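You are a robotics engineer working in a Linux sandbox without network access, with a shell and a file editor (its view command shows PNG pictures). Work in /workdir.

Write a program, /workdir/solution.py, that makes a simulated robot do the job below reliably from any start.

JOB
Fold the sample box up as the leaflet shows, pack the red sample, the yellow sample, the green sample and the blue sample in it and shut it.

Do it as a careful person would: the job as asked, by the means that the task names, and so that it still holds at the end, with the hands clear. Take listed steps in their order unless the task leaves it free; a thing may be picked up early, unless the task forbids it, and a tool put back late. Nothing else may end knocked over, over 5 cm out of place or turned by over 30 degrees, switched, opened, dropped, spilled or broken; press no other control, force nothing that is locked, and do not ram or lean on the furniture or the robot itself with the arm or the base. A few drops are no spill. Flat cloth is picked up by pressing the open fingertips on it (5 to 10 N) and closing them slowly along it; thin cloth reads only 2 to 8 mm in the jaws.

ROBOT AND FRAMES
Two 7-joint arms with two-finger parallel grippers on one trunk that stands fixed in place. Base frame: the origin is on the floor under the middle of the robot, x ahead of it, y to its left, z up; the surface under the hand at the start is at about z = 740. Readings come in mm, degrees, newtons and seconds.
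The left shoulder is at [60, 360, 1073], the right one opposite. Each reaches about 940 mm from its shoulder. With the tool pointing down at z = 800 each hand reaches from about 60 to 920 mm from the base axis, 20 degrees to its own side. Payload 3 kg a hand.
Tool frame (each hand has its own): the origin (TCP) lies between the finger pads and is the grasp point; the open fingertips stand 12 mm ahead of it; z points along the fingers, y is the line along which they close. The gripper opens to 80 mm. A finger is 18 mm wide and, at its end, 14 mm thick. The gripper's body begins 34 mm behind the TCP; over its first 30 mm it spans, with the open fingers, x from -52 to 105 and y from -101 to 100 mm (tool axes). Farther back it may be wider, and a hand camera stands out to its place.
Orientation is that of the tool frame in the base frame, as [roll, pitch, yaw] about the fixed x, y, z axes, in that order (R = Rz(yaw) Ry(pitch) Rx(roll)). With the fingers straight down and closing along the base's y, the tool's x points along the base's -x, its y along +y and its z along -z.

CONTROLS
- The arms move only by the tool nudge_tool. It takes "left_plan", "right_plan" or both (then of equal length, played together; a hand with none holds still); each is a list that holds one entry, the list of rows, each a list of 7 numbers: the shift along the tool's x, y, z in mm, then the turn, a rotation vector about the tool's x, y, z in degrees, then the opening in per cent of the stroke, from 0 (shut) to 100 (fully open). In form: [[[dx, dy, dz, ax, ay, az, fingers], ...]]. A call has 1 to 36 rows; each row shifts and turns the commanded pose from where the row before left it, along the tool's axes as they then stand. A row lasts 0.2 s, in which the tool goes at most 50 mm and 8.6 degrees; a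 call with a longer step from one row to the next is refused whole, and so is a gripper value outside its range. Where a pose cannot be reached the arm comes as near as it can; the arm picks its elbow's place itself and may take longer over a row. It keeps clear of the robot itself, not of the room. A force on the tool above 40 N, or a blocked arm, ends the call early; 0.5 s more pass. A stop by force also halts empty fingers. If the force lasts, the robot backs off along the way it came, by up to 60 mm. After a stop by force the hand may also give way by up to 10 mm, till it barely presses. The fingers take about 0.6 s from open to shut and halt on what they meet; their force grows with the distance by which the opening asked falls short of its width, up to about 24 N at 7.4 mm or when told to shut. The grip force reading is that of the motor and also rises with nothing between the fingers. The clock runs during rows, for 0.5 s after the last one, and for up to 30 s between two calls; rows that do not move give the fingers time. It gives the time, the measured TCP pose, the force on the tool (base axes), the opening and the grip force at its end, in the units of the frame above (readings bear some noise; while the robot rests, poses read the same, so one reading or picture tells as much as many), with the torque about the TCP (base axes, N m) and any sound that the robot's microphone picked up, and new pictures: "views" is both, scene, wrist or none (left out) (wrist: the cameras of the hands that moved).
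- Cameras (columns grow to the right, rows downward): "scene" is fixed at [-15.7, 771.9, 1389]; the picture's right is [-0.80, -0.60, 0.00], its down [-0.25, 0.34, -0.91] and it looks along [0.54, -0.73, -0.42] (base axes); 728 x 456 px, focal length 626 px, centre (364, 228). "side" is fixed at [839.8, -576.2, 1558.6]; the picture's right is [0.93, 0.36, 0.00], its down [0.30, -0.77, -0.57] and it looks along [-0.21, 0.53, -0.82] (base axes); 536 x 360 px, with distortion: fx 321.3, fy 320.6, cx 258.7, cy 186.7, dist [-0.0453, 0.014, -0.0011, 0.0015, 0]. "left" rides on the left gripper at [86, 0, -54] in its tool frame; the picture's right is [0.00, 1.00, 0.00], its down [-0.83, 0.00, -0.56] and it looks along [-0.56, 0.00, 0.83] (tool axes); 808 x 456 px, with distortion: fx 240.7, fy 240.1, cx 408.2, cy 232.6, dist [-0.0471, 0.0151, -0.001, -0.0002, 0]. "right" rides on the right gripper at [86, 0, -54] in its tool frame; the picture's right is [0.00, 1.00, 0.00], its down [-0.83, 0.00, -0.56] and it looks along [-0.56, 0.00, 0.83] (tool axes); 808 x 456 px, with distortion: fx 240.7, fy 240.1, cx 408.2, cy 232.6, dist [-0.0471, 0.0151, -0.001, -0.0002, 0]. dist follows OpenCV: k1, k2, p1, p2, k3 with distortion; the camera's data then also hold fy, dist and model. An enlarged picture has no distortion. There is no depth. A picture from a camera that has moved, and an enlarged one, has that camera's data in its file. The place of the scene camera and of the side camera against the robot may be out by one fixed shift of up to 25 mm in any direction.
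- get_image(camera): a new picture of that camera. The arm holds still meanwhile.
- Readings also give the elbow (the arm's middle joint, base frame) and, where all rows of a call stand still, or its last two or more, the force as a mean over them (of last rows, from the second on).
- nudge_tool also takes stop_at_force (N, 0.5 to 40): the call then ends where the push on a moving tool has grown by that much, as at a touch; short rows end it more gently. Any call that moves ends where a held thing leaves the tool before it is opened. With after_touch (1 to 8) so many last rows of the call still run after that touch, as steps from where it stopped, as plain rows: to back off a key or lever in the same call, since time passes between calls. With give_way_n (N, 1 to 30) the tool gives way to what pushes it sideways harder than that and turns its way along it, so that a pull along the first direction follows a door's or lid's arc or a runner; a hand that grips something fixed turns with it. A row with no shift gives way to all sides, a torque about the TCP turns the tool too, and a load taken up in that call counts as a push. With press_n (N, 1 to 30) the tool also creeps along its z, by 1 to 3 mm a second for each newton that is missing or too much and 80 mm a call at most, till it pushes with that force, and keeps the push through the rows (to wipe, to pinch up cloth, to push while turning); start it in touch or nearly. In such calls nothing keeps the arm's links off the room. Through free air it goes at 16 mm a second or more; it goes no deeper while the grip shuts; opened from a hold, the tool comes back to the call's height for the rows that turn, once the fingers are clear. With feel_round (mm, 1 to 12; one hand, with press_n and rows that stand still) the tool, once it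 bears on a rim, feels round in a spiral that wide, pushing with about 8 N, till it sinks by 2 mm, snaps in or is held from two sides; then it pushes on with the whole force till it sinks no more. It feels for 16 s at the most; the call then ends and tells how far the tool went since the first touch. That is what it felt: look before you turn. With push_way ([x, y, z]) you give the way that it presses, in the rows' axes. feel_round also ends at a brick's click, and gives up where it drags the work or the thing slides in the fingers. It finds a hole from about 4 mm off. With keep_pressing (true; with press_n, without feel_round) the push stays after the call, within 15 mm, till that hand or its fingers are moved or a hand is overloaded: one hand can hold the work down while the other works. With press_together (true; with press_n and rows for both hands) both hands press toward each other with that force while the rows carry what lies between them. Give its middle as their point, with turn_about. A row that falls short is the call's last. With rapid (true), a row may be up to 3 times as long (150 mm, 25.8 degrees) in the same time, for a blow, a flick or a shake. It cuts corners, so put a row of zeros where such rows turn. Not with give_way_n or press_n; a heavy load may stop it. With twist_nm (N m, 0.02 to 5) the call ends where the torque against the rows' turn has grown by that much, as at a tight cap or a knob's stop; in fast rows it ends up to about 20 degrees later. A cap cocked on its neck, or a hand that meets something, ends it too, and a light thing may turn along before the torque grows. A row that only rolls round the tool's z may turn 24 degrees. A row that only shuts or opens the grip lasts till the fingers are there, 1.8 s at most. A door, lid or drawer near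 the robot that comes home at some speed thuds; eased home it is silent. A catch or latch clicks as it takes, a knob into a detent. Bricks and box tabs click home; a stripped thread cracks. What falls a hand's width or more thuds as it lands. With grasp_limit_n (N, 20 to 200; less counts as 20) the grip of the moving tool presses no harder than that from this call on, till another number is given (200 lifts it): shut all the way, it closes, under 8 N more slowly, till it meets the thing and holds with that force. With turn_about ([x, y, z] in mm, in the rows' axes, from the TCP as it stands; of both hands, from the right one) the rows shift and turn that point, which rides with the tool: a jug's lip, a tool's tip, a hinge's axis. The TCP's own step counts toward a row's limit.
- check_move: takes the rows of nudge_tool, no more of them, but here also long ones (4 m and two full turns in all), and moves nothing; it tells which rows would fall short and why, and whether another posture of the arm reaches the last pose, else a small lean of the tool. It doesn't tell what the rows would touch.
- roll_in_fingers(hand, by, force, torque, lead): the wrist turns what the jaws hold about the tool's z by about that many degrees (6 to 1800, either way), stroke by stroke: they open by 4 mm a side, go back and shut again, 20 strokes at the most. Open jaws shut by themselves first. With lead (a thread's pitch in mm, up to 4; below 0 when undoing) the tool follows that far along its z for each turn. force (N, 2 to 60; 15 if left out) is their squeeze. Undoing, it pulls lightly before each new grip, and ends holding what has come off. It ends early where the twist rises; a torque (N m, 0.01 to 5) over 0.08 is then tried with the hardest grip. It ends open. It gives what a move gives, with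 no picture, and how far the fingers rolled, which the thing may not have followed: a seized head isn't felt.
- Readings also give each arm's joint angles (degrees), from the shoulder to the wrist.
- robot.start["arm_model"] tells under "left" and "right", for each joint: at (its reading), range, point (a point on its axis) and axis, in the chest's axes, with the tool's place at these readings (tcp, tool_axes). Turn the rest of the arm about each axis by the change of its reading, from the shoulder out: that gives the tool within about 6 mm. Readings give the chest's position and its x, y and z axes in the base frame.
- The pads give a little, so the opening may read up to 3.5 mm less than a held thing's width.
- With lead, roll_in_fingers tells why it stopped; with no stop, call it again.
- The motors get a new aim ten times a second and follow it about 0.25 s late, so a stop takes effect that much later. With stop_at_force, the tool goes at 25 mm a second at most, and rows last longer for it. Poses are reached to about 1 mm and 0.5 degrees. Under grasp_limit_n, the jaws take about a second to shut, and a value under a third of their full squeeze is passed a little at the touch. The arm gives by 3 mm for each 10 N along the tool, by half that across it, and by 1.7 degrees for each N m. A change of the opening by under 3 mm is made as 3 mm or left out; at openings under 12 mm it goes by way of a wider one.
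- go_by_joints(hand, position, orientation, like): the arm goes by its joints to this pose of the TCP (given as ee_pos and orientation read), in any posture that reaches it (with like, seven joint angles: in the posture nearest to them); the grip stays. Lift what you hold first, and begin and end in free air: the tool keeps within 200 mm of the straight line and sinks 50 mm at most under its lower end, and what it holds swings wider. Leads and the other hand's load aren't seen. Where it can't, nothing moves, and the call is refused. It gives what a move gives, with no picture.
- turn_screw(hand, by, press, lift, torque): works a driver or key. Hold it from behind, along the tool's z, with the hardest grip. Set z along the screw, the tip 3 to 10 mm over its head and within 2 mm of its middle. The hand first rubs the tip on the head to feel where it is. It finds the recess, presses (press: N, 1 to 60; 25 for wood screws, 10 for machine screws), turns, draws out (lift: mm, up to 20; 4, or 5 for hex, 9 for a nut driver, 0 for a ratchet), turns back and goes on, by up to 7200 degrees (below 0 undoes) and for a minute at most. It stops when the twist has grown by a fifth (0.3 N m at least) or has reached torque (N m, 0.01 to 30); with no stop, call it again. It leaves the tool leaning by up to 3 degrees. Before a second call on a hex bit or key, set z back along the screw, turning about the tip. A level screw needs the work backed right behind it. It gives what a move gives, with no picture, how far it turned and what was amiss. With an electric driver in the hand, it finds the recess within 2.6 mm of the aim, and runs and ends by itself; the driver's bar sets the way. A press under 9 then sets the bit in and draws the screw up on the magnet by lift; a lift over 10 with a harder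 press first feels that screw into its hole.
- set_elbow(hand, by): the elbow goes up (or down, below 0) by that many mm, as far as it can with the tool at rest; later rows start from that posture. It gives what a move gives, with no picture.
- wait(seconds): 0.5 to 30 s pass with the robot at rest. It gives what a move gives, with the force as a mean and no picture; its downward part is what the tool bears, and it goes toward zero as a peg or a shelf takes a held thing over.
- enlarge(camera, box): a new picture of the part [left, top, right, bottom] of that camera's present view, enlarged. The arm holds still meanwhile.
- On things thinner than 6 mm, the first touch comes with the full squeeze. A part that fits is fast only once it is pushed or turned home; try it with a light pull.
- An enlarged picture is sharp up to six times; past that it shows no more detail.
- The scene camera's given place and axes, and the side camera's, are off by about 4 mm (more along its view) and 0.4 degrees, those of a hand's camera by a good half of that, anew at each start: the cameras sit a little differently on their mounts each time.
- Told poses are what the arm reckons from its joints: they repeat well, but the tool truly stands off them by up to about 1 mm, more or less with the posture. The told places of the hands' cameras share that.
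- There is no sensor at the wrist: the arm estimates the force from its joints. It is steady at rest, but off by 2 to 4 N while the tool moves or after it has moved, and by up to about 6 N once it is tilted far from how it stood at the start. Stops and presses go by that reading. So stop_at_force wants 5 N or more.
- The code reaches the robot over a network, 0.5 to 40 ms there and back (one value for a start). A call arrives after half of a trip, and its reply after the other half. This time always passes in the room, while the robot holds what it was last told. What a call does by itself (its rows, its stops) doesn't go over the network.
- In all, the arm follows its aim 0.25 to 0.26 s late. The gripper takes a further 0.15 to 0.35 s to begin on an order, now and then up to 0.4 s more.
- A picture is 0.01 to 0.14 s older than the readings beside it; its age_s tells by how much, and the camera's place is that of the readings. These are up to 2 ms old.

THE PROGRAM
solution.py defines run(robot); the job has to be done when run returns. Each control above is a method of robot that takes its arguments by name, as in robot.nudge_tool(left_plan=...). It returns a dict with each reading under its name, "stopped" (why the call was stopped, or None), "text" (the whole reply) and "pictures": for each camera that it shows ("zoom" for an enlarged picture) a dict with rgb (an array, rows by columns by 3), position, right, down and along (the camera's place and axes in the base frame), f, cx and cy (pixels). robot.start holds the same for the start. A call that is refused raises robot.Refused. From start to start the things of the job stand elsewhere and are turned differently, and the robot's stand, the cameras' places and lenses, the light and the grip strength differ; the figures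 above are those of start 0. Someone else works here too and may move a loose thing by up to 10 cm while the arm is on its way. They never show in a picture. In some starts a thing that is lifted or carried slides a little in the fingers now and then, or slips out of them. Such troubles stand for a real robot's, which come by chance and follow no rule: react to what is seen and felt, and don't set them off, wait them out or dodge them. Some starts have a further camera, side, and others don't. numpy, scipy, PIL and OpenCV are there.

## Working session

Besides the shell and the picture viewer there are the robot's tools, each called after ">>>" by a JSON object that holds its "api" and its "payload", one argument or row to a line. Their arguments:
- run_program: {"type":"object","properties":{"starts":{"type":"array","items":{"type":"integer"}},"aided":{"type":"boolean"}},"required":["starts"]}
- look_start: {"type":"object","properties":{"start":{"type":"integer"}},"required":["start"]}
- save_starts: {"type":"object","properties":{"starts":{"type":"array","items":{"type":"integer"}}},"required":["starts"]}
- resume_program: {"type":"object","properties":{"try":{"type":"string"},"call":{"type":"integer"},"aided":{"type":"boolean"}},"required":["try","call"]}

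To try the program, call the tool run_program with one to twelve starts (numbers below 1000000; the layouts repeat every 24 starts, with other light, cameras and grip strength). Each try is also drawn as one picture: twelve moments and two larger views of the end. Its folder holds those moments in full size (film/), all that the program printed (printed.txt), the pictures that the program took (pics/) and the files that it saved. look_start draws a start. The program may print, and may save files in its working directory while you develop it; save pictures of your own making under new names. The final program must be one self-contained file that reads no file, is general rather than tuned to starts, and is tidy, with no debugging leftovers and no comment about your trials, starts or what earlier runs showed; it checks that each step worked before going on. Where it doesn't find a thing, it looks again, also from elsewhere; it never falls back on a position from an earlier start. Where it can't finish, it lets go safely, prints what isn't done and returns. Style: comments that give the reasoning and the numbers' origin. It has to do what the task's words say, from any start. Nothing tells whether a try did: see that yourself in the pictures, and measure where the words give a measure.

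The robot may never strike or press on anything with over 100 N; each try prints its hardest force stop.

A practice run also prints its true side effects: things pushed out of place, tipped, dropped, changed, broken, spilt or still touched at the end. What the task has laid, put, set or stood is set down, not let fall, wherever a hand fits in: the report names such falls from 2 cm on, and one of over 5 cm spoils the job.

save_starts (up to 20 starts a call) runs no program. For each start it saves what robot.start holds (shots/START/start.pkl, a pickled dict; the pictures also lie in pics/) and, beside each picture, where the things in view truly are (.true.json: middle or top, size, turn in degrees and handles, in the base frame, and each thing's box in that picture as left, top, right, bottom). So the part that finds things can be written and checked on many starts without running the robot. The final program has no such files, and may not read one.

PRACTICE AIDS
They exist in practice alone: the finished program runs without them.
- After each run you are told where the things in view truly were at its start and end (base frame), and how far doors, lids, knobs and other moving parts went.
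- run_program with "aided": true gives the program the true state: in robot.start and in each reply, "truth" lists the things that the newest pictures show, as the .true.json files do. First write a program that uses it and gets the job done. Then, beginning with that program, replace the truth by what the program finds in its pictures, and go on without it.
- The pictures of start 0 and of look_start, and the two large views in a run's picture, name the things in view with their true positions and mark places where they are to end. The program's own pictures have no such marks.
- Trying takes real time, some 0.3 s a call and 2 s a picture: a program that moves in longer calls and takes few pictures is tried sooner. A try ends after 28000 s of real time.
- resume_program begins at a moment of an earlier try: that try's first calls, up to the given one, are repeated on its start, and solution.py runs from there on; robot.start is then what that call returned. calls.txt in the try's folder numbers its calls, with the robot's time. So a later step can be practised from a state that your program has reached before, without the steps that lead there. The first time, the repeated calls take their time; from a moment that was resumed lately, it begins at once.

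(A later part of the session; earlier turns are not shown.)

View /workdir/v/right0.png

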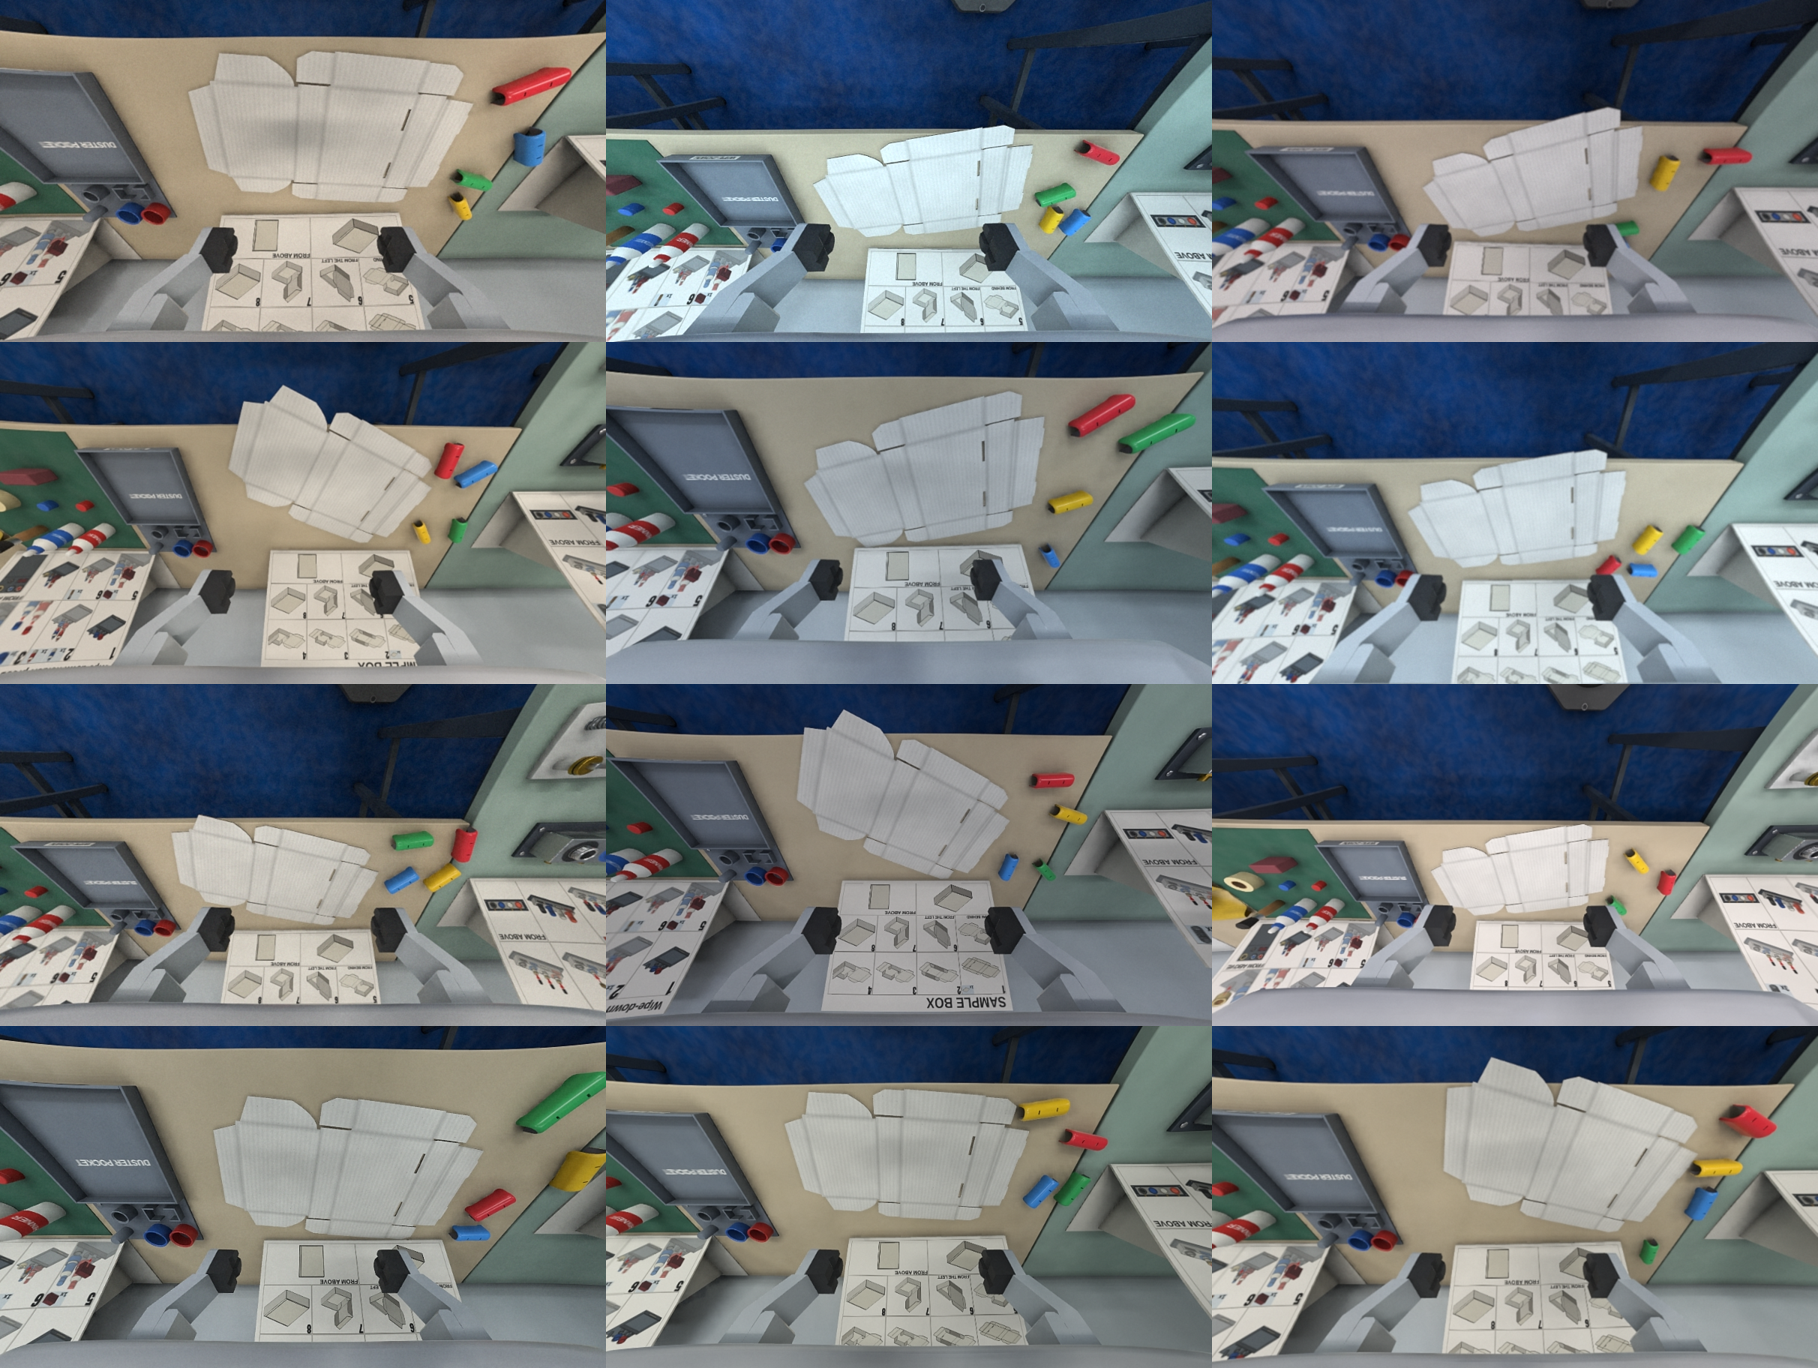

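View /workdir/v/right1.png

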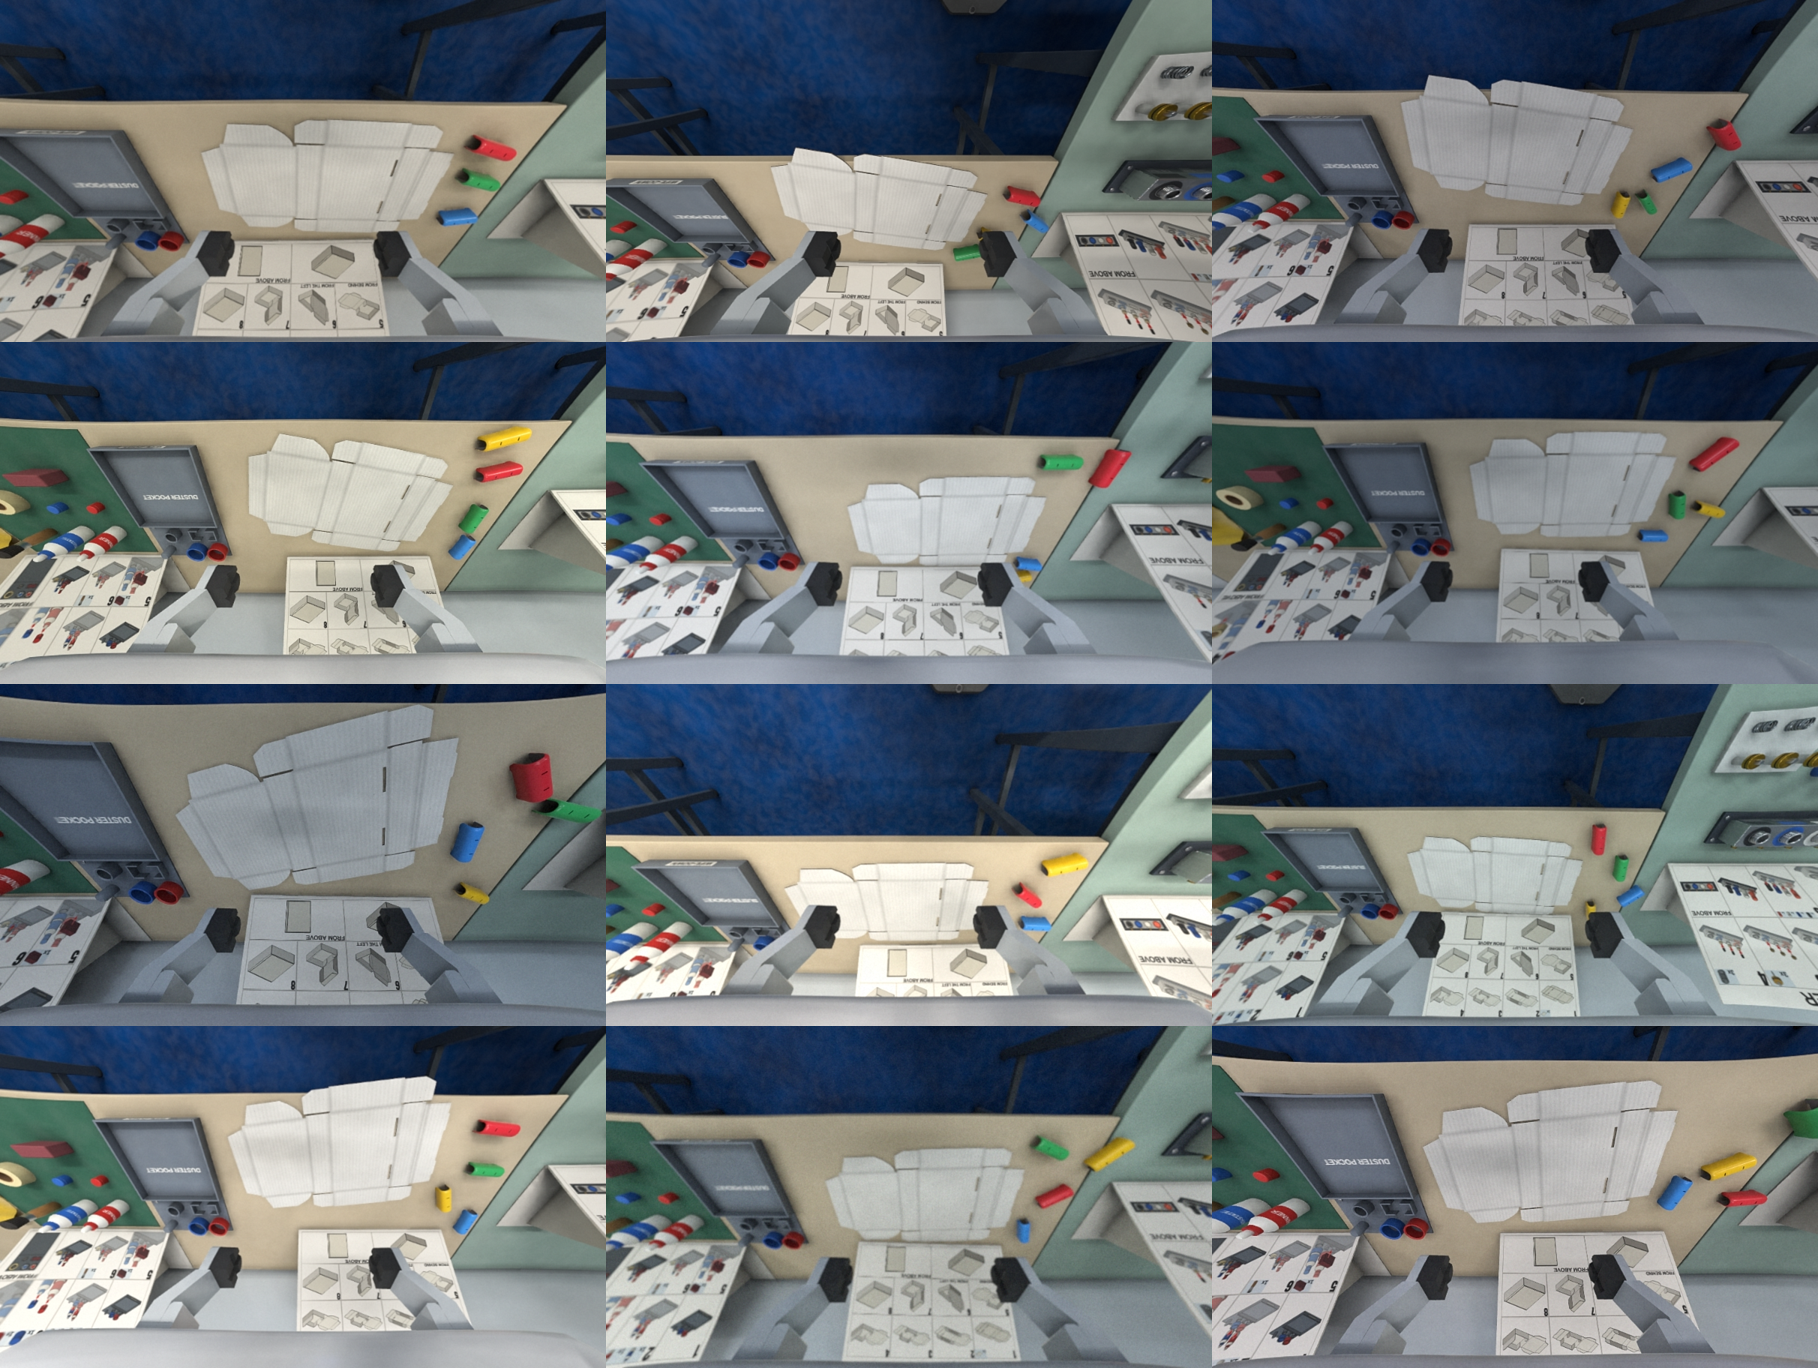

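```bash
cd /workdir; cat shots/1/pics/000_*.true.json | python3 -c "
import sys,json,re
s=sys.stdin.read()
dec=json.JSONDecoder(); i=0; d={}
while i<len(s):
    o,j=dec.raw_decode(s,i); i=j
    for t in o['things']: d[t['name']]=t
for n,t in d.items(): print(t)
"
cat > solution.py <<'E'
import numpy as np, cv2, json
from scipy.spatial.transform import Rotation as Rot
def pose(r,h):
    return np.array(r[h+'_ee_pos'],float), Rot.from_euler('xyz',r[h+'_orientation'],degrees=True).as_matrix()
def rows_to(p,R,p1,R1,g):
    rv=Rot.from_matrix(R.T@R1).as_rotvec()
    n=int(max(1,np.ceil(np.linalg.norm(p1-p)/40),np.ceil(np.degrees(np.linalg.norm(rv))/8)))
    out=[]
    for i in range(n):
        Ri=R@Rot.from_rotvec(rv*i/n).as_matrix()
        out.append(list(Ri.T@(p1-p)/n)+list(np.degrees(rv)/n)+[g])
    return out
def run(robot):
    r=robot.start
    print([m for m in dir(robot) if not m.startswith('_')])
    print(json.dumps(r.get('truth')))
    D=np.diag([-1.,1,-1])
    p,R=pose(r,'right')
    R1=Rot.from_euler('y',-30,degrees=True).as_matrix()@D
    r=robot.nudge_tool(right_plan=[rows_to(p,R,np.array([760,-230,960.]),R1,100)],views='wrist')
    print(r['text'])
    print(json.dumps(r.get('truth')))
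    r=robot.enlarge(camera='right',box=[230,60,580,400])
    print(r['text'])
    r=robot.enlarge(camera='scene',box=[230,90,400,230])
    p,R=pose(r,'right') if 'right_ee_pos' in r else (np.array([760,-230,960.]),R1)
    R1=Rot.from_euler('y',34,degrees=True).as_matrix()@D
    r=robot.nudge_tool(right_plan=[rows_to(p,R,np.array([690,-230,900.]),R1,100)],views='both')
    print(r['text'])
    print(json.dumps(r.get('truth')))
    r=robot.enlarge(camera='right',box=[400,60,750,400])
    r=robot.enlarge(camera='right',box=[100,60,450,400])
E
```

```text
{'name': 'sample box', 'centre': [636.0, -224.0, 741.0], 'size': [183.0, 143.0, 3.0], 'yaw': -170.0, 'tilt': 0, 'foot_top_z': [740.0, 743.0], 'box': [219, 194, 309, 263]}
{'name': 'red sample', 'centre': [534.0, 48.0, 755.0], 'size': [72.0, 25.0, 31.0], 'yaw': -109.0, 'tilt': 0, 'foot_top_z': [740.0, 771.0]}
{'name': 'sample box inside', 'top': [636.0, -226.0, 743.0], 'size': [156.0, 106.0], 'yaw': -170.0}
{'name': 'yellow sample', 'centre': [719.0, 43.0, 755.0], 'size': [72.0, 25.0, 31.0], 'yaw': -178.0, 'tilt': 0, 'foot_top_z': [740.0, 771.0], 'box': [249, 142, 274, 158]}
{'name': 'green sample', 'centre': [640.0, 13.0, 755.0], 'size': [72.0, 25.0, 31.0], 'yaw': 117.0, 'tilt': 0, 'foot_top_z': [740.0, 771.0], 'box': [229, 152, 250, 172]}
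{'name': 'blue sample', 'centre': [730.0, 108.0, 755.0], 'size': [72.0, 25.0, 31.0], 'yaw': -12.0, 'tilt': 0, 'foot_top_z': [740.0, 771.0], 'box': [247, 130, 270, 142]}
{'name': 'sample box right back ear', 'centre': [539.0, -336.0, 741.0], 'handles': [[547.0, -354.0, 741.0]], 'moves': 'turns', 'axis': [-0.99, -0.17, 0.0], 'pivot': [534.0, -311.0, 741.0], 'now': 0.0, 'shut_open': [90.0, 0.0], 'box': [227, 263, 253, 285]}
{'name': 'sample box right side', 'centre': [523.0, -244.0, 741.0], 'moves': 'turns', 'axis': [-0.17, 0.99, 0.0], 'pivot': [546.0, -240.0, 741.0], 'now': 0.0, 'shut_open': [90.0, 0.0], 'box': [205, 221, 244, 270]}
{'name': 'sample box right lid wing', 'centre': [565.0, -425.0, 741.0], 'handles': [[555.0, -437.0, 741.0]], 'moves': 'turns', 'axis': [-0.17, 0.99, 0.0], 'pivot': [581.0, -420.0, 741.0], 'now': 0.0, 'shut_open': [90.0, 0.0], 'box': [250, 279, 283, 327]}
{'name': 'sample box right front ear', 'centre': [507.0, -148.0, 741.0], 'handles': [[507.0, -126.0, 741.0]], 'moves': 'turns', 'axis': [0.99, 0.17, 0.0], 'pivot': [511.0, -177.0, 741.0], 'now': -0.0, 'shut_open': [90.0, 0.0], 'box': [206, 205, 219, 227]}
{'name': 'leaflet', 'centre': [737.0, 410.0, 873.0], 'size': [420.0, 193.0, 265.0], 'yaw': -90.0, 'tilt': 0, 'foot_top_z': [740.0, 1005.0], 'box': [198, -3, 278, 127]}
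{'name': 'sample box back wall', 'centre': [652.0, -317.0, 741.0], 'moves': 'turns', 'axis': [-0.99, -0.17, 0.0], 'pivot': [648.0, -295.0, 741.0], 'now': -0.0, 'shut_open': [90.0, 0.0], 'box': [244, 233, 319, 278]}
{'name': 'sample box lid', 'centre': [667.0, -405.0, 741.0], 'moves': 'turns', 'axis': [-0.99, -0.17, 0.0], 'pivot': [656.0, -339.0, 741.0], 'now': -0.0, 'shut_open': [90.0, 0.0], 'box': [255, 246, 353, 327]}
{'name': 'sample box front wall', 'centre': [620.0, -131.0, 741.0], 'moves': 'turns', 'axis': [0.99, 0.17, 0.0], 'pivot': [623.0, -154.0, 741.0], 'now': -0.0, 'shut_open': [90.0, 0.0], 'box': [213, 184, 280, 220]}
{'name': 'sample box wall top', 'centre': [615.0, -106.0, 741.0], 'moves': 'turns', 'axis': [0.99, 0.17, 0.0], 'pivot': [616.0, -109.0, 741.0], 'now': -0.0, 'shut_open': [90.0, 0.0], 'box': [213, 183, 272, 207]}
{'name': 'sample box inner wall', 'centre': [611.0, -81.0, 741.0], 'handles': [[608.0, -67.0, 741.0]], 'moves': 'turns', 'axis': [0.99, 0.17, 0.0], 'pivot': [615.0, -103.0, 741.0], 'now': 0.0, 'shut_open': [90.0, 0.0], 'box': [207, 174, 271, 205]}
```

>>> {"api": "run_program", "payload": {
  "starts": [0],
  "aided": true
}}

```text
start 0: the program ran to its end; ended at 4 s after 6 calls; force stops 0; side effects: none; picture: runs/003_start0/film.png
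truly, at the start (base frame, mm): sample box middle [660.0, -165.0, 741.0], turned 176.0 degrees; red sample middle [561.0, 61.0, 755.0], turned 115.0 degrees; sample box inside top [660.0, -167.0, 743.0], turned 176.0 degrees; yellow sample middle [805.0, 85.0, 755.0], turned 39.0 degrees; green sample middle [733.0, 71.0, 755.0], turned -105.0 degrees; blue sample middle [659.0, 139.0, 755.0], turned -146.0 degrees; sample box back wall middle [653.0, -260.0, 741.0], turned to -0.0 degrees (shut 90.0, open 0.0); sample box right back ear middle [540.0, -251.0, 741.0], turned to 0.0 degrees (shut 90.0, open 0.0); sample box lid middle [647.0, -348.0, 741.0], turned to 0.0 degrees (shut 90.0, open 0.0); sample box right lid wing middle [543.0, -344.0, 741.0], turned to 0.0 degrees (shut 90.0, open 0.0); sample box right side middle [546.0, -158.0, 741.0], turned to 0.0 degrees (shut 90.0, open 0.0); sample box left back ear middle [767.0, -267.0, 741.0], turned to 0.0 degrees (shut 90.0, open 0.0); sample box lid flap middle [641.0, -433.0, 741.0], turned to 0.0 degrees (shut 90.0, open 0.0); sample box left lid wing middle [751.0, -358.0, 741.0], turned to 0.0 degrees (shut 90.0, open 0.0); sample box left side middle [774.0, -173.0, 741.0], turned to 0.0 degrees (shut 90.0, open 0.0); sample box front wall middle [667.0, -71.0, 741.0], turned to -0.0 degrees (shut 90.0, open 0.0)
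truly, at the end (base frame, mm): sample box middle [660.0, -165.0, 741.0], turned 176.0 degrees; red sample middle [561.0, 61.0, 755.0], turned 115.0 degrees; sample box inside top [660.0, -167.0, 743.0], turned 176.0 degrees; yellow sample middle [805.0, 85.0, 755.0], turned 39.0 degrees; green sample middle [733.0, 71.0, 755.0], turned -105.0 degrees; blue sample middle [659.0, 139.0, 755.0], turned -146.0 degrees; sample box back wall middle [653.0, -260.0, 741.0], turned to -0.0 degrees (shut 90.0, open 0.0); sample box left back ear middle [767.0, -267.0, 741.0], turned to 0.0 degrees (shut 90.0, open 0.0); sample box left side middle [774.0, -173.0, 741.0], turned to 0.0 degrees (shut 90.0, open 0.0); sample box lid middle [647.0, -348.0, 741.0], turned to 0.0 degrees (shut 90.0, open 0.0); sample box left lid wing middle [751.0, -358.0, 741.0], turned to 0.0 degrees (shut 90.0, open 0.0); sample box right back ear middle [540.0, -251.0, 741.0], turned to 0.0 degrees (shut 90.0, open 0.0); sample box front wall middle [667.0, -71.0, 741.0], turned to -0.0 degrees (shut 90.0, open 0.0); sample box right side middle [546.0, -158.0, 741.0], turned to 0.0 degrees (shut 90.0, open 0.0); sample box left front ear middle [781.0, -77.0, 741.0], turned to -0.0 degrees (shut 90.0, open 0.0); sample box right lid wing middle [543.0, -344.0, 741.0], turned to 0.0 degrees (shut 90.0, open 0.0)
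truly, parts that move: sample box back wall turns from 90 (shut) to 0 (open) degrees: -0 at the start, -0 to -0 on the way, -0 at the end; sample box right back ear turns from 90 (shut) to 0 (open) degrees: 0 at the start, 0 to 0 on the way, 0 at the end; sample box lid turns from 90 (shut) to 0 (open) degrees: 0 at the start, 0 to 0 on the way, 0 at the end; sample box right lid wing turns from 90 (shut) to 0 (open) degrees: 0 at the start, 0 to 0 on the way, 0 at the end; sample box right side turns from 90 (shut) to 0 (open) degrees: 0 at the start, 0 to 0 on the way, 0 at the end; sample box left back ear turns from 90 (shut) to 0 (open) degrees: 0 at the start, 0 to 0 on the way, 0 at the end; sample box lid flap turns from 90 (shut) to 0 (open) degrees: 0 at the start, 0 to 0 on the way, 0 at the end; sample box left lid wing turns from 90 (shut) to 0 (open) degrees: 0 at the start, 0 to 0 on the way, 0 at the end
 [156.0, 106.0], "yaw": 176.0}, {"name": "yellow sample", "centre": [805.0, 85.0, 755.0], "size": [72.0, 25.0, 31.0], "yaw": 39.0, "tilt": 0, "foot_top_z": [740.0, 771.0]}, {"name": "green sample", "centre": [733.0, 71.0, 755.0], "size": [72.0, 25.0, 31.0], "yaw": -105.0, "tilt": 0, "foot_top_z": [740.0, 771.0]}, {"name": "blue sample", "centre": [659.0, 139.0, 755.0], "size": [72.0, 25.0, 31.0], "yaw": -146.0, "tilt": 0, "foot_top_z": [740.0, 771.0]}, {"name": "sample box back wall", "centre": [653.0, -260.0, 741.0], "moves": "turns", "axis": [-1.0, 0.07, 0.0], "pivot": [655.0, -237.0, 741.0], "now": -0.0, "shut_open": [90.0, 0.0]}, {"name": "sample box left back ear", "centre": [767.0, -267.0, 741.0], "handles": [[757.0, -285.0, 741.0]], "moves": "turns", "axis": [-1.0, 0.07, 0.0], "pivot": [770.0, -242.0, 741.0], "now": 0.0, "shut_open": [90.0, 0.0]},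 {"name": "sample box left side", "centre": [774.0, -173.0, 741.0], "moves": "turns", "axis": [-0.07, -1.0, 0.0], "pivot": [751.0, -172.0, 741.0], "now": 0.0, "shut_open": [90.0, 0.0]}, {"name": "sample box lid", "centre": [647.0, -348.0, 741.0], "moves": "turns", "axis": [-1.0, 0.07, 0.0], "pivot": [652.0, -282.0, 741.0], "now": 0.0, "shut_open": [90.0, 0.0]}, {"name": "sample box left lid wing", "centre": [751.0, -358.0, 741.0], "handles": [[762.0, -369.0, 741.0]], "moves": "turns", "axis": [-0.07, -1.0, 0.0], "pivot": [734.0, -354.0, 741.0], "now": 0.0, "shut_open": [90.0, 0.0]}, {"name": "sample box right back ear", "centre": [540.0, -251.0, 741.0], "handles": [[543.0, -270.0, 741.0]], "moves": "turns", "axis": [-1.0, 0.07, 0.0], "pivot": [541.0, -225.0, 741.0], "now": 0.0, "shut_open": [90.0, 0.0]}, {"name": "sample box front wall", "centre": [667.0, -71.0, 741.0], "moves": "turns", "axis": [1.0, -0.07, 0.0], "pivot": [665.0, -94.0, 741.0], "now": -0.0, "shut_open": [90.0, 0.0]}, {"name": "sample box right side", "centre": [546.0, -158.0, 741.0], "moves": "turns", "axis": [0.07, 1.0, 0.0], "pivot": [569.0, -159.0, 741.0], "now": 0.0, "shut_open": [90.0, 0.0]}, {"name": "sample box left front ear", "centre": [781.0, -77.0, 741.0], "handles": [[773.0, -54.0, 741.0]], "moves": "turns", "axis": [1.0, -0.07, 0.0], "pivot": [779.0, -105.0, 741.0], "now": -0.0, "shut_open": [90.0, 0.0]}, {"name": "sample box right lid wing", "centre": [543.0, -344.0, 741.0], "handles": [[531.0, -353.0, 741.0]], "moves": "turns", "axis": [0.07, 1.0, 0.0], "pivot": [560.0, -342.0, 741.0], "now": 0.0, "shut_open": [90.0, 0.0]}]
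```

```bash
cd /workdir; ls -R runs/003_start0; cat runs/003_start0/calls.txt | cut -c1-300; cut -c1-300 runs/003_start0/printed.txt
```

```text
runs/003_start0:
calls.txt
film
film.png
pics
printed.txt
solution.py

runs/003_start0/film:
00_0s.png
01_0s.png
02_0s.png
03_4s.png
04_4s.png
05_4s.png
06_4s.png
07_4s.png
08_4s.png
09_4s.png
10_4s.png
11_4s.png

runs/003_start0/pics:
000_left.json
000_left.png
000_right.json
000_right.png
000_scene.json
000_scene.png
000_side.json
000_side.png
001_right.json
001_right.png
002_zoom.json
002_zoom.png
003_zoom.json
003_zoom.png
004_right.json
004_right.png
004_scene.json
004_scene.png
005_zoom.json
005_zoom.png
006_zoom.json
006_zoom.png
1 1.6 s nudge_tool
2 1.6 s enlarge
3 1.6 s enlarge
4 4.0 s nudge_tool
5 4.0 s enlarge
6 4.0 s enlarge
['Refused', 'start']
[{"name": "sample box", "centre": [660.0, -165.0, 741.0], "size": [183.0, 143.0, 3.0], "yaw": 176.0, "tilt": 0, "foot_top_z": [740.0, 743.0]}, {"name": "red sample", "centre": [561.0, 61.0, 755.0], "size": [72.0, 25.0, 31.0], "yaw": 115.0, "tilt": 0, "foot_top_z": [740.0, 771.0]}, {"name": "sample b
t: 1.6
left_ee_pos: [574.8, 200.8, 1064.1]
left_orientation: [180.0, 0.0, -180.0]
left_ft_force: [0.5, 0.6, -0.4]
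left_moment: [-0.08, -0.01, 0.21]
left_width: 80.0
left_gripper_force: 0.0
left_joint angles: [12.6, -1.0, 4.6, 120.8, 0.1, 60.1, 17.1]
left_elbow: [133.1, 337.0, 1389.9]
right_ee_pos: [759.5, -230.2, 960.9]
right_orientation: [-179.9, 29.9, -179.8]
right_ft_force: [-1.1, 0.3, 0.6]
right_moment: [-0.14, 0.08, -0.1]
right_width: 80.0
right_gripper_force: 0.0
right_joint angles: [11.8, 25.7, -2.1, 110.8, -16.5, 14.7, 25.0]
right_elbow: [267.0, -320.0, 1322.1]
right joints allow a turn about the tool's z of: [140.0, -260.0]
chest position: [-0.2, 0.1, 1073.1]
chest axes: [[1.0, 0.0, 0.0002], [0.0, 1.0, 0.0], [-0.0002, 0.0, 1.0]]
[{"name": "sample box", "centre": [660.0, -165.0, 741.0], "size": [183.0, 143.0, 3.0], "yaw": 176.0, "tilt": 0, "foot_top_z": [740.0, 743.0]}, {"name": "red sample", "centre": [561.0, 61.0, 755.0], "size": [72.0, 25.0, 31.0], "yaw": 115.0, "tilt": 0, "foot_top_z": [740.0, 771.0]}, {"name": "sample b
1.29 times; it has an f, cx and cy of its own
t: 4.0
left_ee_pos: [574.9, 200.8, 1064.0]
left_orientation: [180.0, 0.0, -180.0]
left_ft_force: [0.4, 1.5, -0.2]
left_moment: [-0.18, 0.01, 0.02]
left_width: 80.0
left_gripper_force: 0.0
left_joint angles: [12.6, -1.0, 4.6, 120.8, 0.1, 60.1, 17.2]
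left_elbow: [133.1, 337.0, 1389.9]
right_ee_pos: [689.5, -230.5, 900.8]
right_orientation: [-180.0, -34.0, 179.8]
right_ft_force: [0.2, 0.1, -0.5]
right_moment: [0.0, -0.08, 0.14]
right_width: 80.0
right_gripper_force: 0.0
right_joint angles: [5.0, 51.9, 7.7, 62.7, 0.6, 99.0, 11.7]
right_elbow: [357.0, -322.9, 1203.0]
right joints allow a turn about the tool's z of: [120.0, -240.0]
chest position: [-0.1, 0.2, 1073.1]
chest axes: [[1.0, 0.0, 0.0], [0.0, 1.0, -0.0001], [0.0, 0.0001, 1.0]]
[{"name": "sample box", "centre": [660.0, -165.0, 741.0], "size": [183.0, 143.0, 3.0], "yaw": 176.0, "tilt": 0, "foot_top_z": [740.0, 743.0]}, {"name": "red sample", "centre": [561.0, 61.0, 755.0], "size": [72.0, 25.0, 31.0], "yaw": 115.0, "tilt": 0, "foot_top_z": [740.0, 771.0]}, {"name": "sample b
```

View /workdir/runs/003_start0/pics/001_right.png

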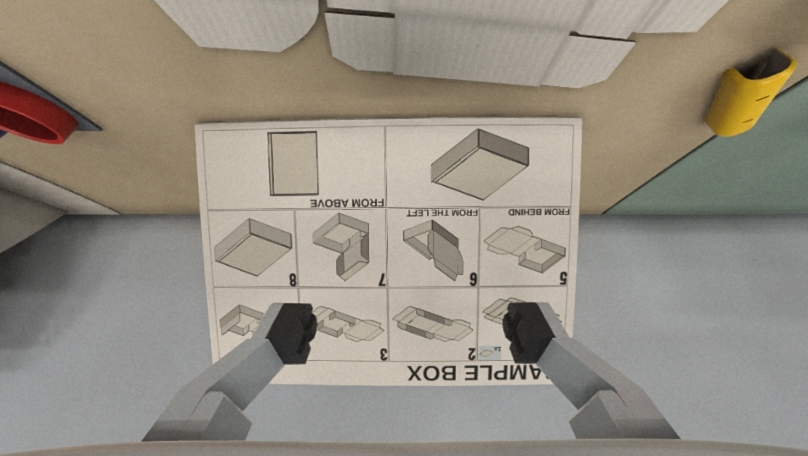

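View /workdir/runs/003_start0/pics/004_right.png

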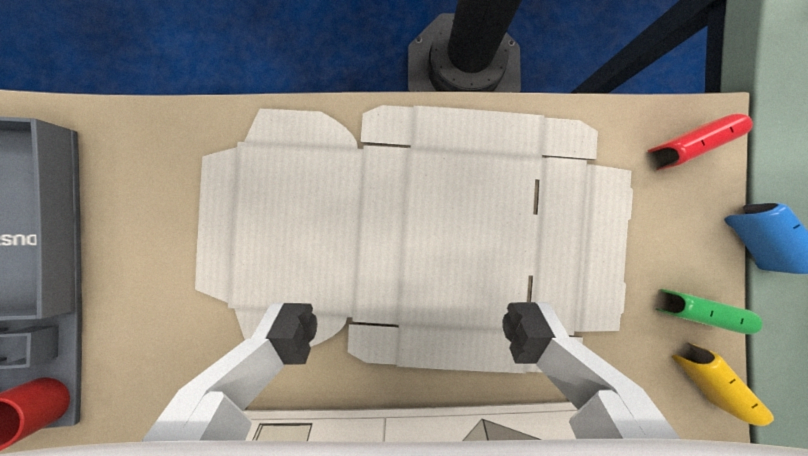

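View /workdir/runs/003_start0/film.png

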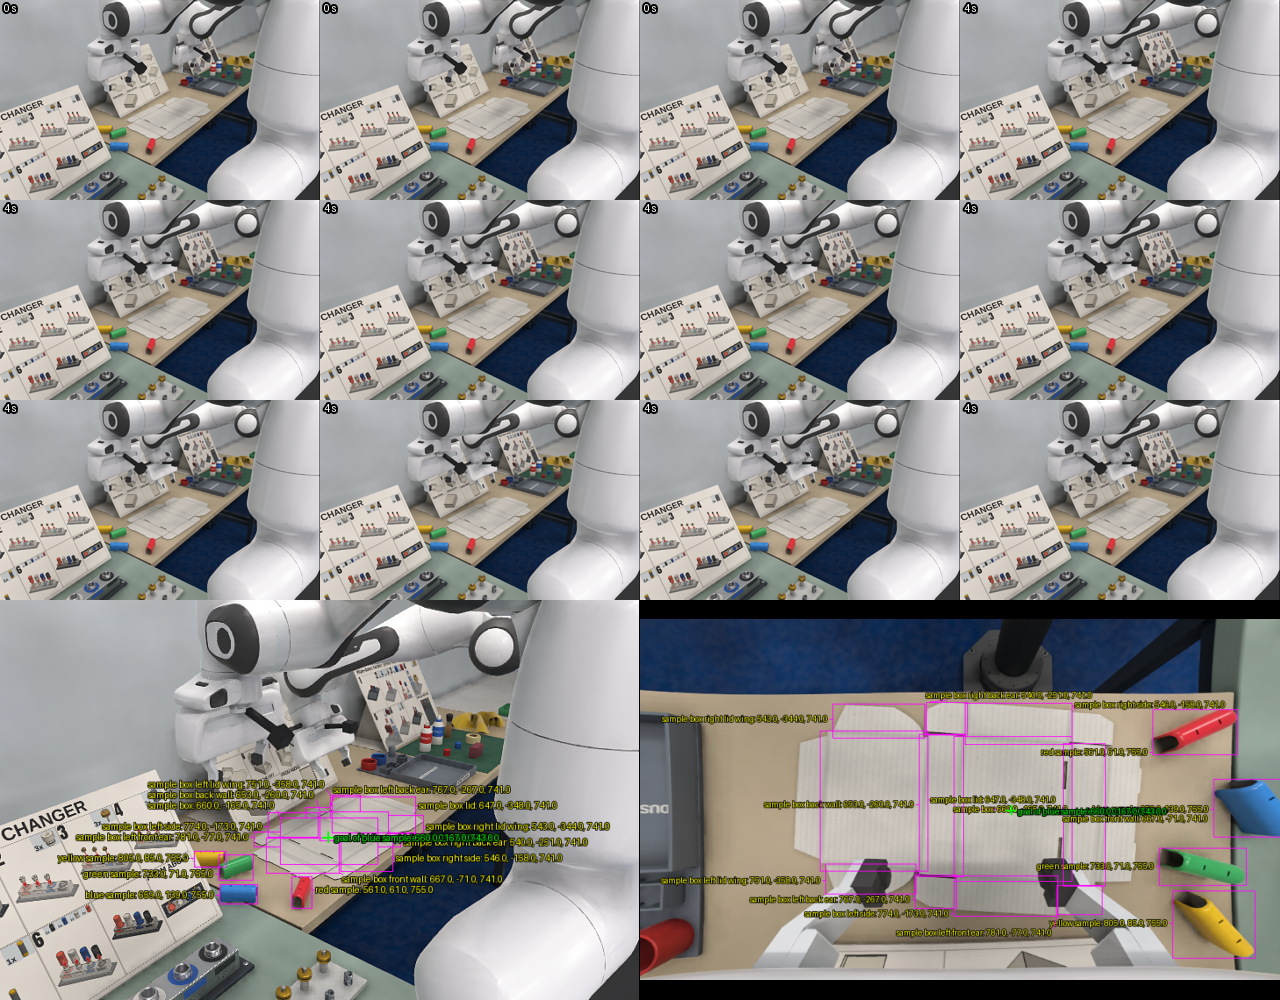

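```bash
cd /workdir; python3 - <<'E'
s=open('solution.py').read()
s=s[:s.index('def run')]+'''
def run(robot):
    r=robot.start
    D=np.diag([-1.,1,-1])
    p,R=pose(r,'right')
    R1=Rot.from_euler('y',-38,degrees=True).as_matrix()@D
    r=robot.nudge_tool(right_plan=[rows_to(p,R,np.array([740,-190,1040.]),R1,100)],views='wrist')
    for b in ([280,60,540,300],[290,160,420,280],[400,160,530,280]):
        robot.enlarge(camera='right',box=b)
    p,R=pose(r,'right')
    R1=Rot.from_euler('y',34,degrees=True).as_matrix()@D
    r=robot.nudge_tool(right_plan=[rows_to(p,R,np.array([690,-230,940.]),R1,100)],views='wrist')
    for b in ([220,110,420,240],[400,110,600,240],[220,220,420,350],[400,220,600,350]):
        robot.enlarge(camera='right',box=b)
'''
open('solution.py','w').write(s)
E
```

```text
(no output)
```

>>> {"api": "run_program", "payload": {
  "starts": [0]
}}

```text
start 0: the program ran to its end; ended at 4 s after 9 calls; force stops 0; side effects: none; picture: runs/004_start0/film.png
truly, at the start (base frame, mm): sample box middle [660.0, -165.0, 741.0], turned 176.0 degrees; red sample middle [561.0, 61.0, 755.0], turned 115.0 degrees; sample box inside top [660.0, -167.0, 743.0], turned 176.0 degrees; yellow sample middle [805.0, 85.0, 755.0], turned 39.0 degrees; green sample middle [733.0, 71.0, 755.0], turned -105.0 degrees; blue sample middle [659.0, 139.0, 755.0], turned -146.0 degrees; sample box back wall middle [653.0, -260.0, 741.0], turned to -0.0 degrees (shut 90.0, open 0.0); sample box right back ear middle [540.0, -251.0, 741.0], turned to 0.0 degrees (shut 90.0, open 0.0); sample box lid middle [647.0, -348.0, 741.0], turned to 0.0 degrees (shut 90.0, open 0.0); sample box right lid wing middle [543.0, -344.0, 741.0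], turned to 0.0 degrees (shut 90.0, open 0.0); sample box right side middle [546.0, -158.0, 741.0], turned to 0.0 degrees (shut 90.0, open 0.0); sample box left back ear middle [767.0, -267.0, 741.0], turned to 0.0 degrees (shut 90.0, open 0.0); sample box lid flap middle [641.0, -433.0, 741.0], turned to 0.0 degrees (shut 90.0, open 0.0); sample box left lid wing middle [751.0, -358.0, 741.0], turned to 0.0 degrees (shut 90.0, open 0.0); sample box left side middle [774.0, -173.0, 741.0], turned to 0.0 degrees (shut 90.0, open 0.0); sample box front wall middle [667.0, -71.0, 741.0], turned to -0.0 degrees (shut 90.0, open 0.0)
truly, at the end (base frame, mm): sample box middle [660.0, -165.0, 741.0], turned 176.0 degrees; red sample middle [561.0, 61.0, 755.0], turned 115.0 degrees; sample box inside top [660.0, -167.0, 743.0], turned 176.0 degrees; yellow sample middle [805.0, 85.0, 755.0], turned 39.0 degrees; green sample middle [733.0, 71.0, 755.0], turned -105.0 degrees; blue sample middle [659.0, 139.0, 755.0], turned -146.0 degrees; sample box back wall middle [653.0, -260.0, 741.0], turned to -0.0 degrees (shut 90.0, open 0.0); sample box left back ear middle [767.0, -267.0, 741.0], turned to 0.0 degrees (shut 90.0, open 0.0); sample box left side middle [774.0, -173.0, 741.0], turned to 0.0 degrees (shut 90.0, open 0.0); sample box lid middle [647.0, -348.0, 741.0], turned to 0.0 degrees (shut 90.0, open 0.0); sample box left lid wing middle [751.0, -358.0, 741.0], turned to 0.0 degrees (shut 90.0, open 0.0); sample box right back ear middle [540.0, -251.0, 741.0], turned to 0.0 degrees (shut 90.0, open 0.0); sample box front wall middle [667.0, -71.0, 741.0], turned to -0.0 degrees (shut 90.0, open 0.0); sample box right side middle [546.0, -158.0, 741.0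], turned to 0.0 degrees (shut 90.0, open 0.0); leaflet middle [933.0, -253.0, 873.0], turned -89.0 degrees; sample box left front ear middle [781.0, -77.0, 741.0], turned to -0.0 degrees (shut 90.0, open 0.0)
truly, parts that move: sample box back wall turns from 90 (shut) to 0 (open) degrees: -0 at the start, -0 to -0 on the way, -0 at the end; sample box right back ear turns from 90 (shut) to 0 (open) degrees: 0 at the start, 0 to 0 on the way, 0 at the end; sample box lid turns from 90 (shut) to 0 (open) degrees: 0 at the start, 0 to 0 on the way, 0 at the end; sample box right lid wing turns from 90 (shut) to 0 (open) degrees: 0 at the start, 0 to 0 on the way, 0 at the end; sample box right side turns from 90 (shut) to 0 (open) degrees: 0 at the start, 0 to 0 on the way, 0 at the end; sample box left back ear turns from 90 (shut) to 0 (open) degrees: 0 at the start, 0 to 0 on the way, 0 at the end; sample box lid flap turns from 90 (shut) to 0 (open) degrees: 0 at the start, 0 to 0 on the way, 0 at the end; sample box left lid wing turns from 90 (shut) to 0 (open) degrees: 0 at the start, 0 to 0 on the way, 0 at the end
```

```bash
cd /workdir; ls runs/004_start0/pics/*.png; python3 -c "
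from PIL import Image
import glob
for f in sorted(glob.glob('runs/004_start0/pics/*zoom.png')): print(f, Image.open(f).size)
a=[Image.open(f'runs/004_start0/pics/00{i}_zoom.png').rotate(180) for i in (2,4,3)]
a=[x.resize((int(x.width*1.4),int(x.height*1.4)),Image.LANCZOS) for x in a]
W=Image.new('RGB',(sum(x.width for x in a),max(x.height for x in a)))
x0=0
for x in a: W.paste(x,(x0,0)); x0+=x.width
W.save('v/leaf.png')
"
```

```text
runs/004_start0/pics/000_left.png
runs/004_start0/pics/000_right.png
runs/004_start0/pics/000_scene.png
runs/004_start0/pics/000_side.png
runs/004_start0/pics/001_right.png
runs/004_start0/pics/002_zoom.png
runs/004_start0/pics/003_zoom.png
runs/004_start0/pics/004_zoom.png
runs/004_start0/pics/005_right.png
runs/004_start0/pics/006_zoom.png
runs/004_start0/pics/007_zoom.png
runs/004_start0/pics/008_zoom.png
runs/004_start0/pics/009_zoom.png
runs/004_start0/pics/002_zoom.png (808, 455)
runs/004_start0/pics/003_zoom.png (808, 455)
runs/004_start0/pics/004_zoom.png (808, 455)
runs/004_start0/pics/006_zoom.png (808, 455)
runs/004_start0/pics/007_zoom.png (808, 455)
runs/004_start0/pics/008_zoom.png (808, 455)
runs/004_start0/pics/009_zoom.png (808, 455)
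```

View /workdir/v/leaf.png

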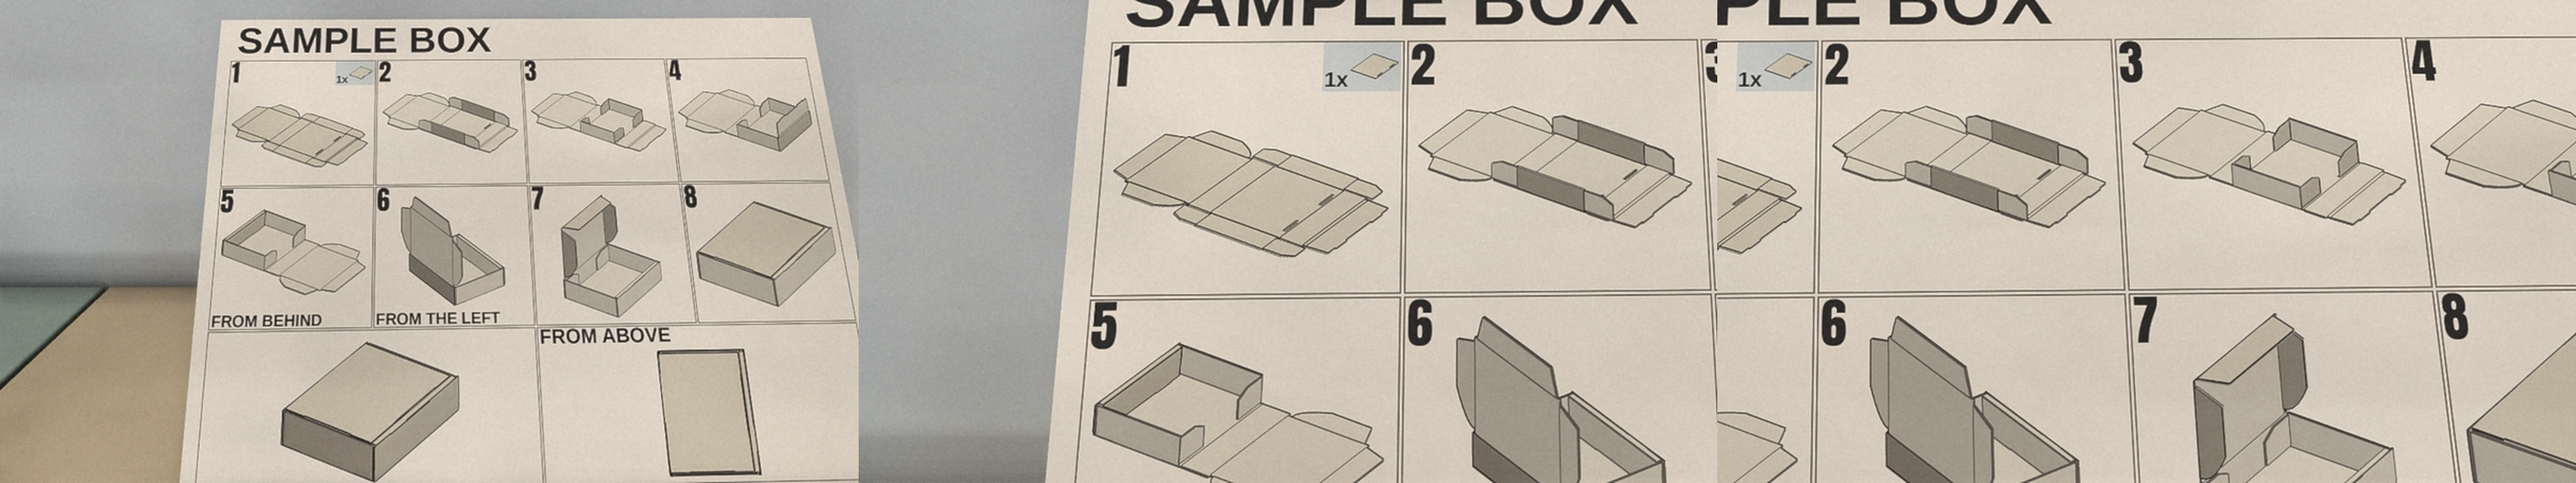

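```bash
cd /workdir; cat > devlib.py <<'E'
import numpy as np, cv2, json
from PIL import Image
def load(path):
    c=json.load(open(path+'.json')); c['rgb']=np.array(Image.open(path+'.png').convert('RGB')); return c
def project(c,P):
    P=np.asarray(P,float); d=P-np.array(c['position'])
    z=d@np.array(c['along']); x=d@np.array(c['right'])/z; y=d@np.array(c['down'])/z
    if c.get('dist') is not None:
        k1,k2,p1,p2,k3=c['dist']; r2=x*x+y*y; s=1+k1*r2+k2*r2*r2+k3*r2**3
        x,y=x*s+2*p1*x*y+p2*(r2+2*x*x), y*s+p1*(r2+2*y*y)+2*p2*x*y
    return np.stack([c['cx']+c['f']*x,c['cy']+c.get('fy',c['f'])*y],-1)
E
cat runs/004_start0/pics/006_zoom.json; python3 - <<'E'
from devlib import *
# box frame: u along base x-ish (width), v toward the front wall
a=np.radians(176-180); C=np.array([660,-165.]); U=np.array([np.cos(a),np.sin(a)]); V=np.array([-np.sin(a),np.cos(a)])
S=3.2
vs=np.arange(-310,190,1/S); us=np.arange(-150,150,1/S)
vv,uu=np.meshgrid(vs,us)
P=np.dstack([C[0]+uu*U[0]+vv*V[0],C[1]+uu*U[1]+vv*V[1],np.full_like(uu,743)])
out=np.zeros(uu.shape+(3,),np.uint8)
for n in ['005_right','006_zoom','007_zoom','008_zoom','009_zoom']:
    c=load('runs/004_start0/pics/'+n); q=project(c,P).astype(np.float32)-0.5
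    im=cv2.remap(c['rgb'],q[...,0],q[...,1],cv2.INTER_CUBIC)
    m=(q[...,0]>1)&(q[...,0]<806)&(q[...,1]>1)&(q[...,1]<453)
    out[m]=im[m]
for v in range(-300,190,20):
    x=int((v+310)*S); cv2.line(out,(x,0),(x,12),(255,0,0),1); cv2.putText(out,str(v),(x-12,26),0,.4,(255,0,0),1)
for u in range(-140,150,20):
    y=int((u+150)*S); cv2.line(out,(0,y),(12,y),(255,0,0),1); cv2.putText(out,str(u),(14,y+4),0,.4,(255,0,0),1)
Image.fromarray(out).save('v/blank.png')
E
```

```text
{"position": [648.1, -229.0, 1031.3], "right": [0.0012, 1.0, -0.0003], "down": [1.0, -0.0012, 0.0065], "along": [0.0065, -0.0003, -1.0], "f": 817.2, "cx": 712.7, "cy": 428.9, "age_s": 0.036}
```

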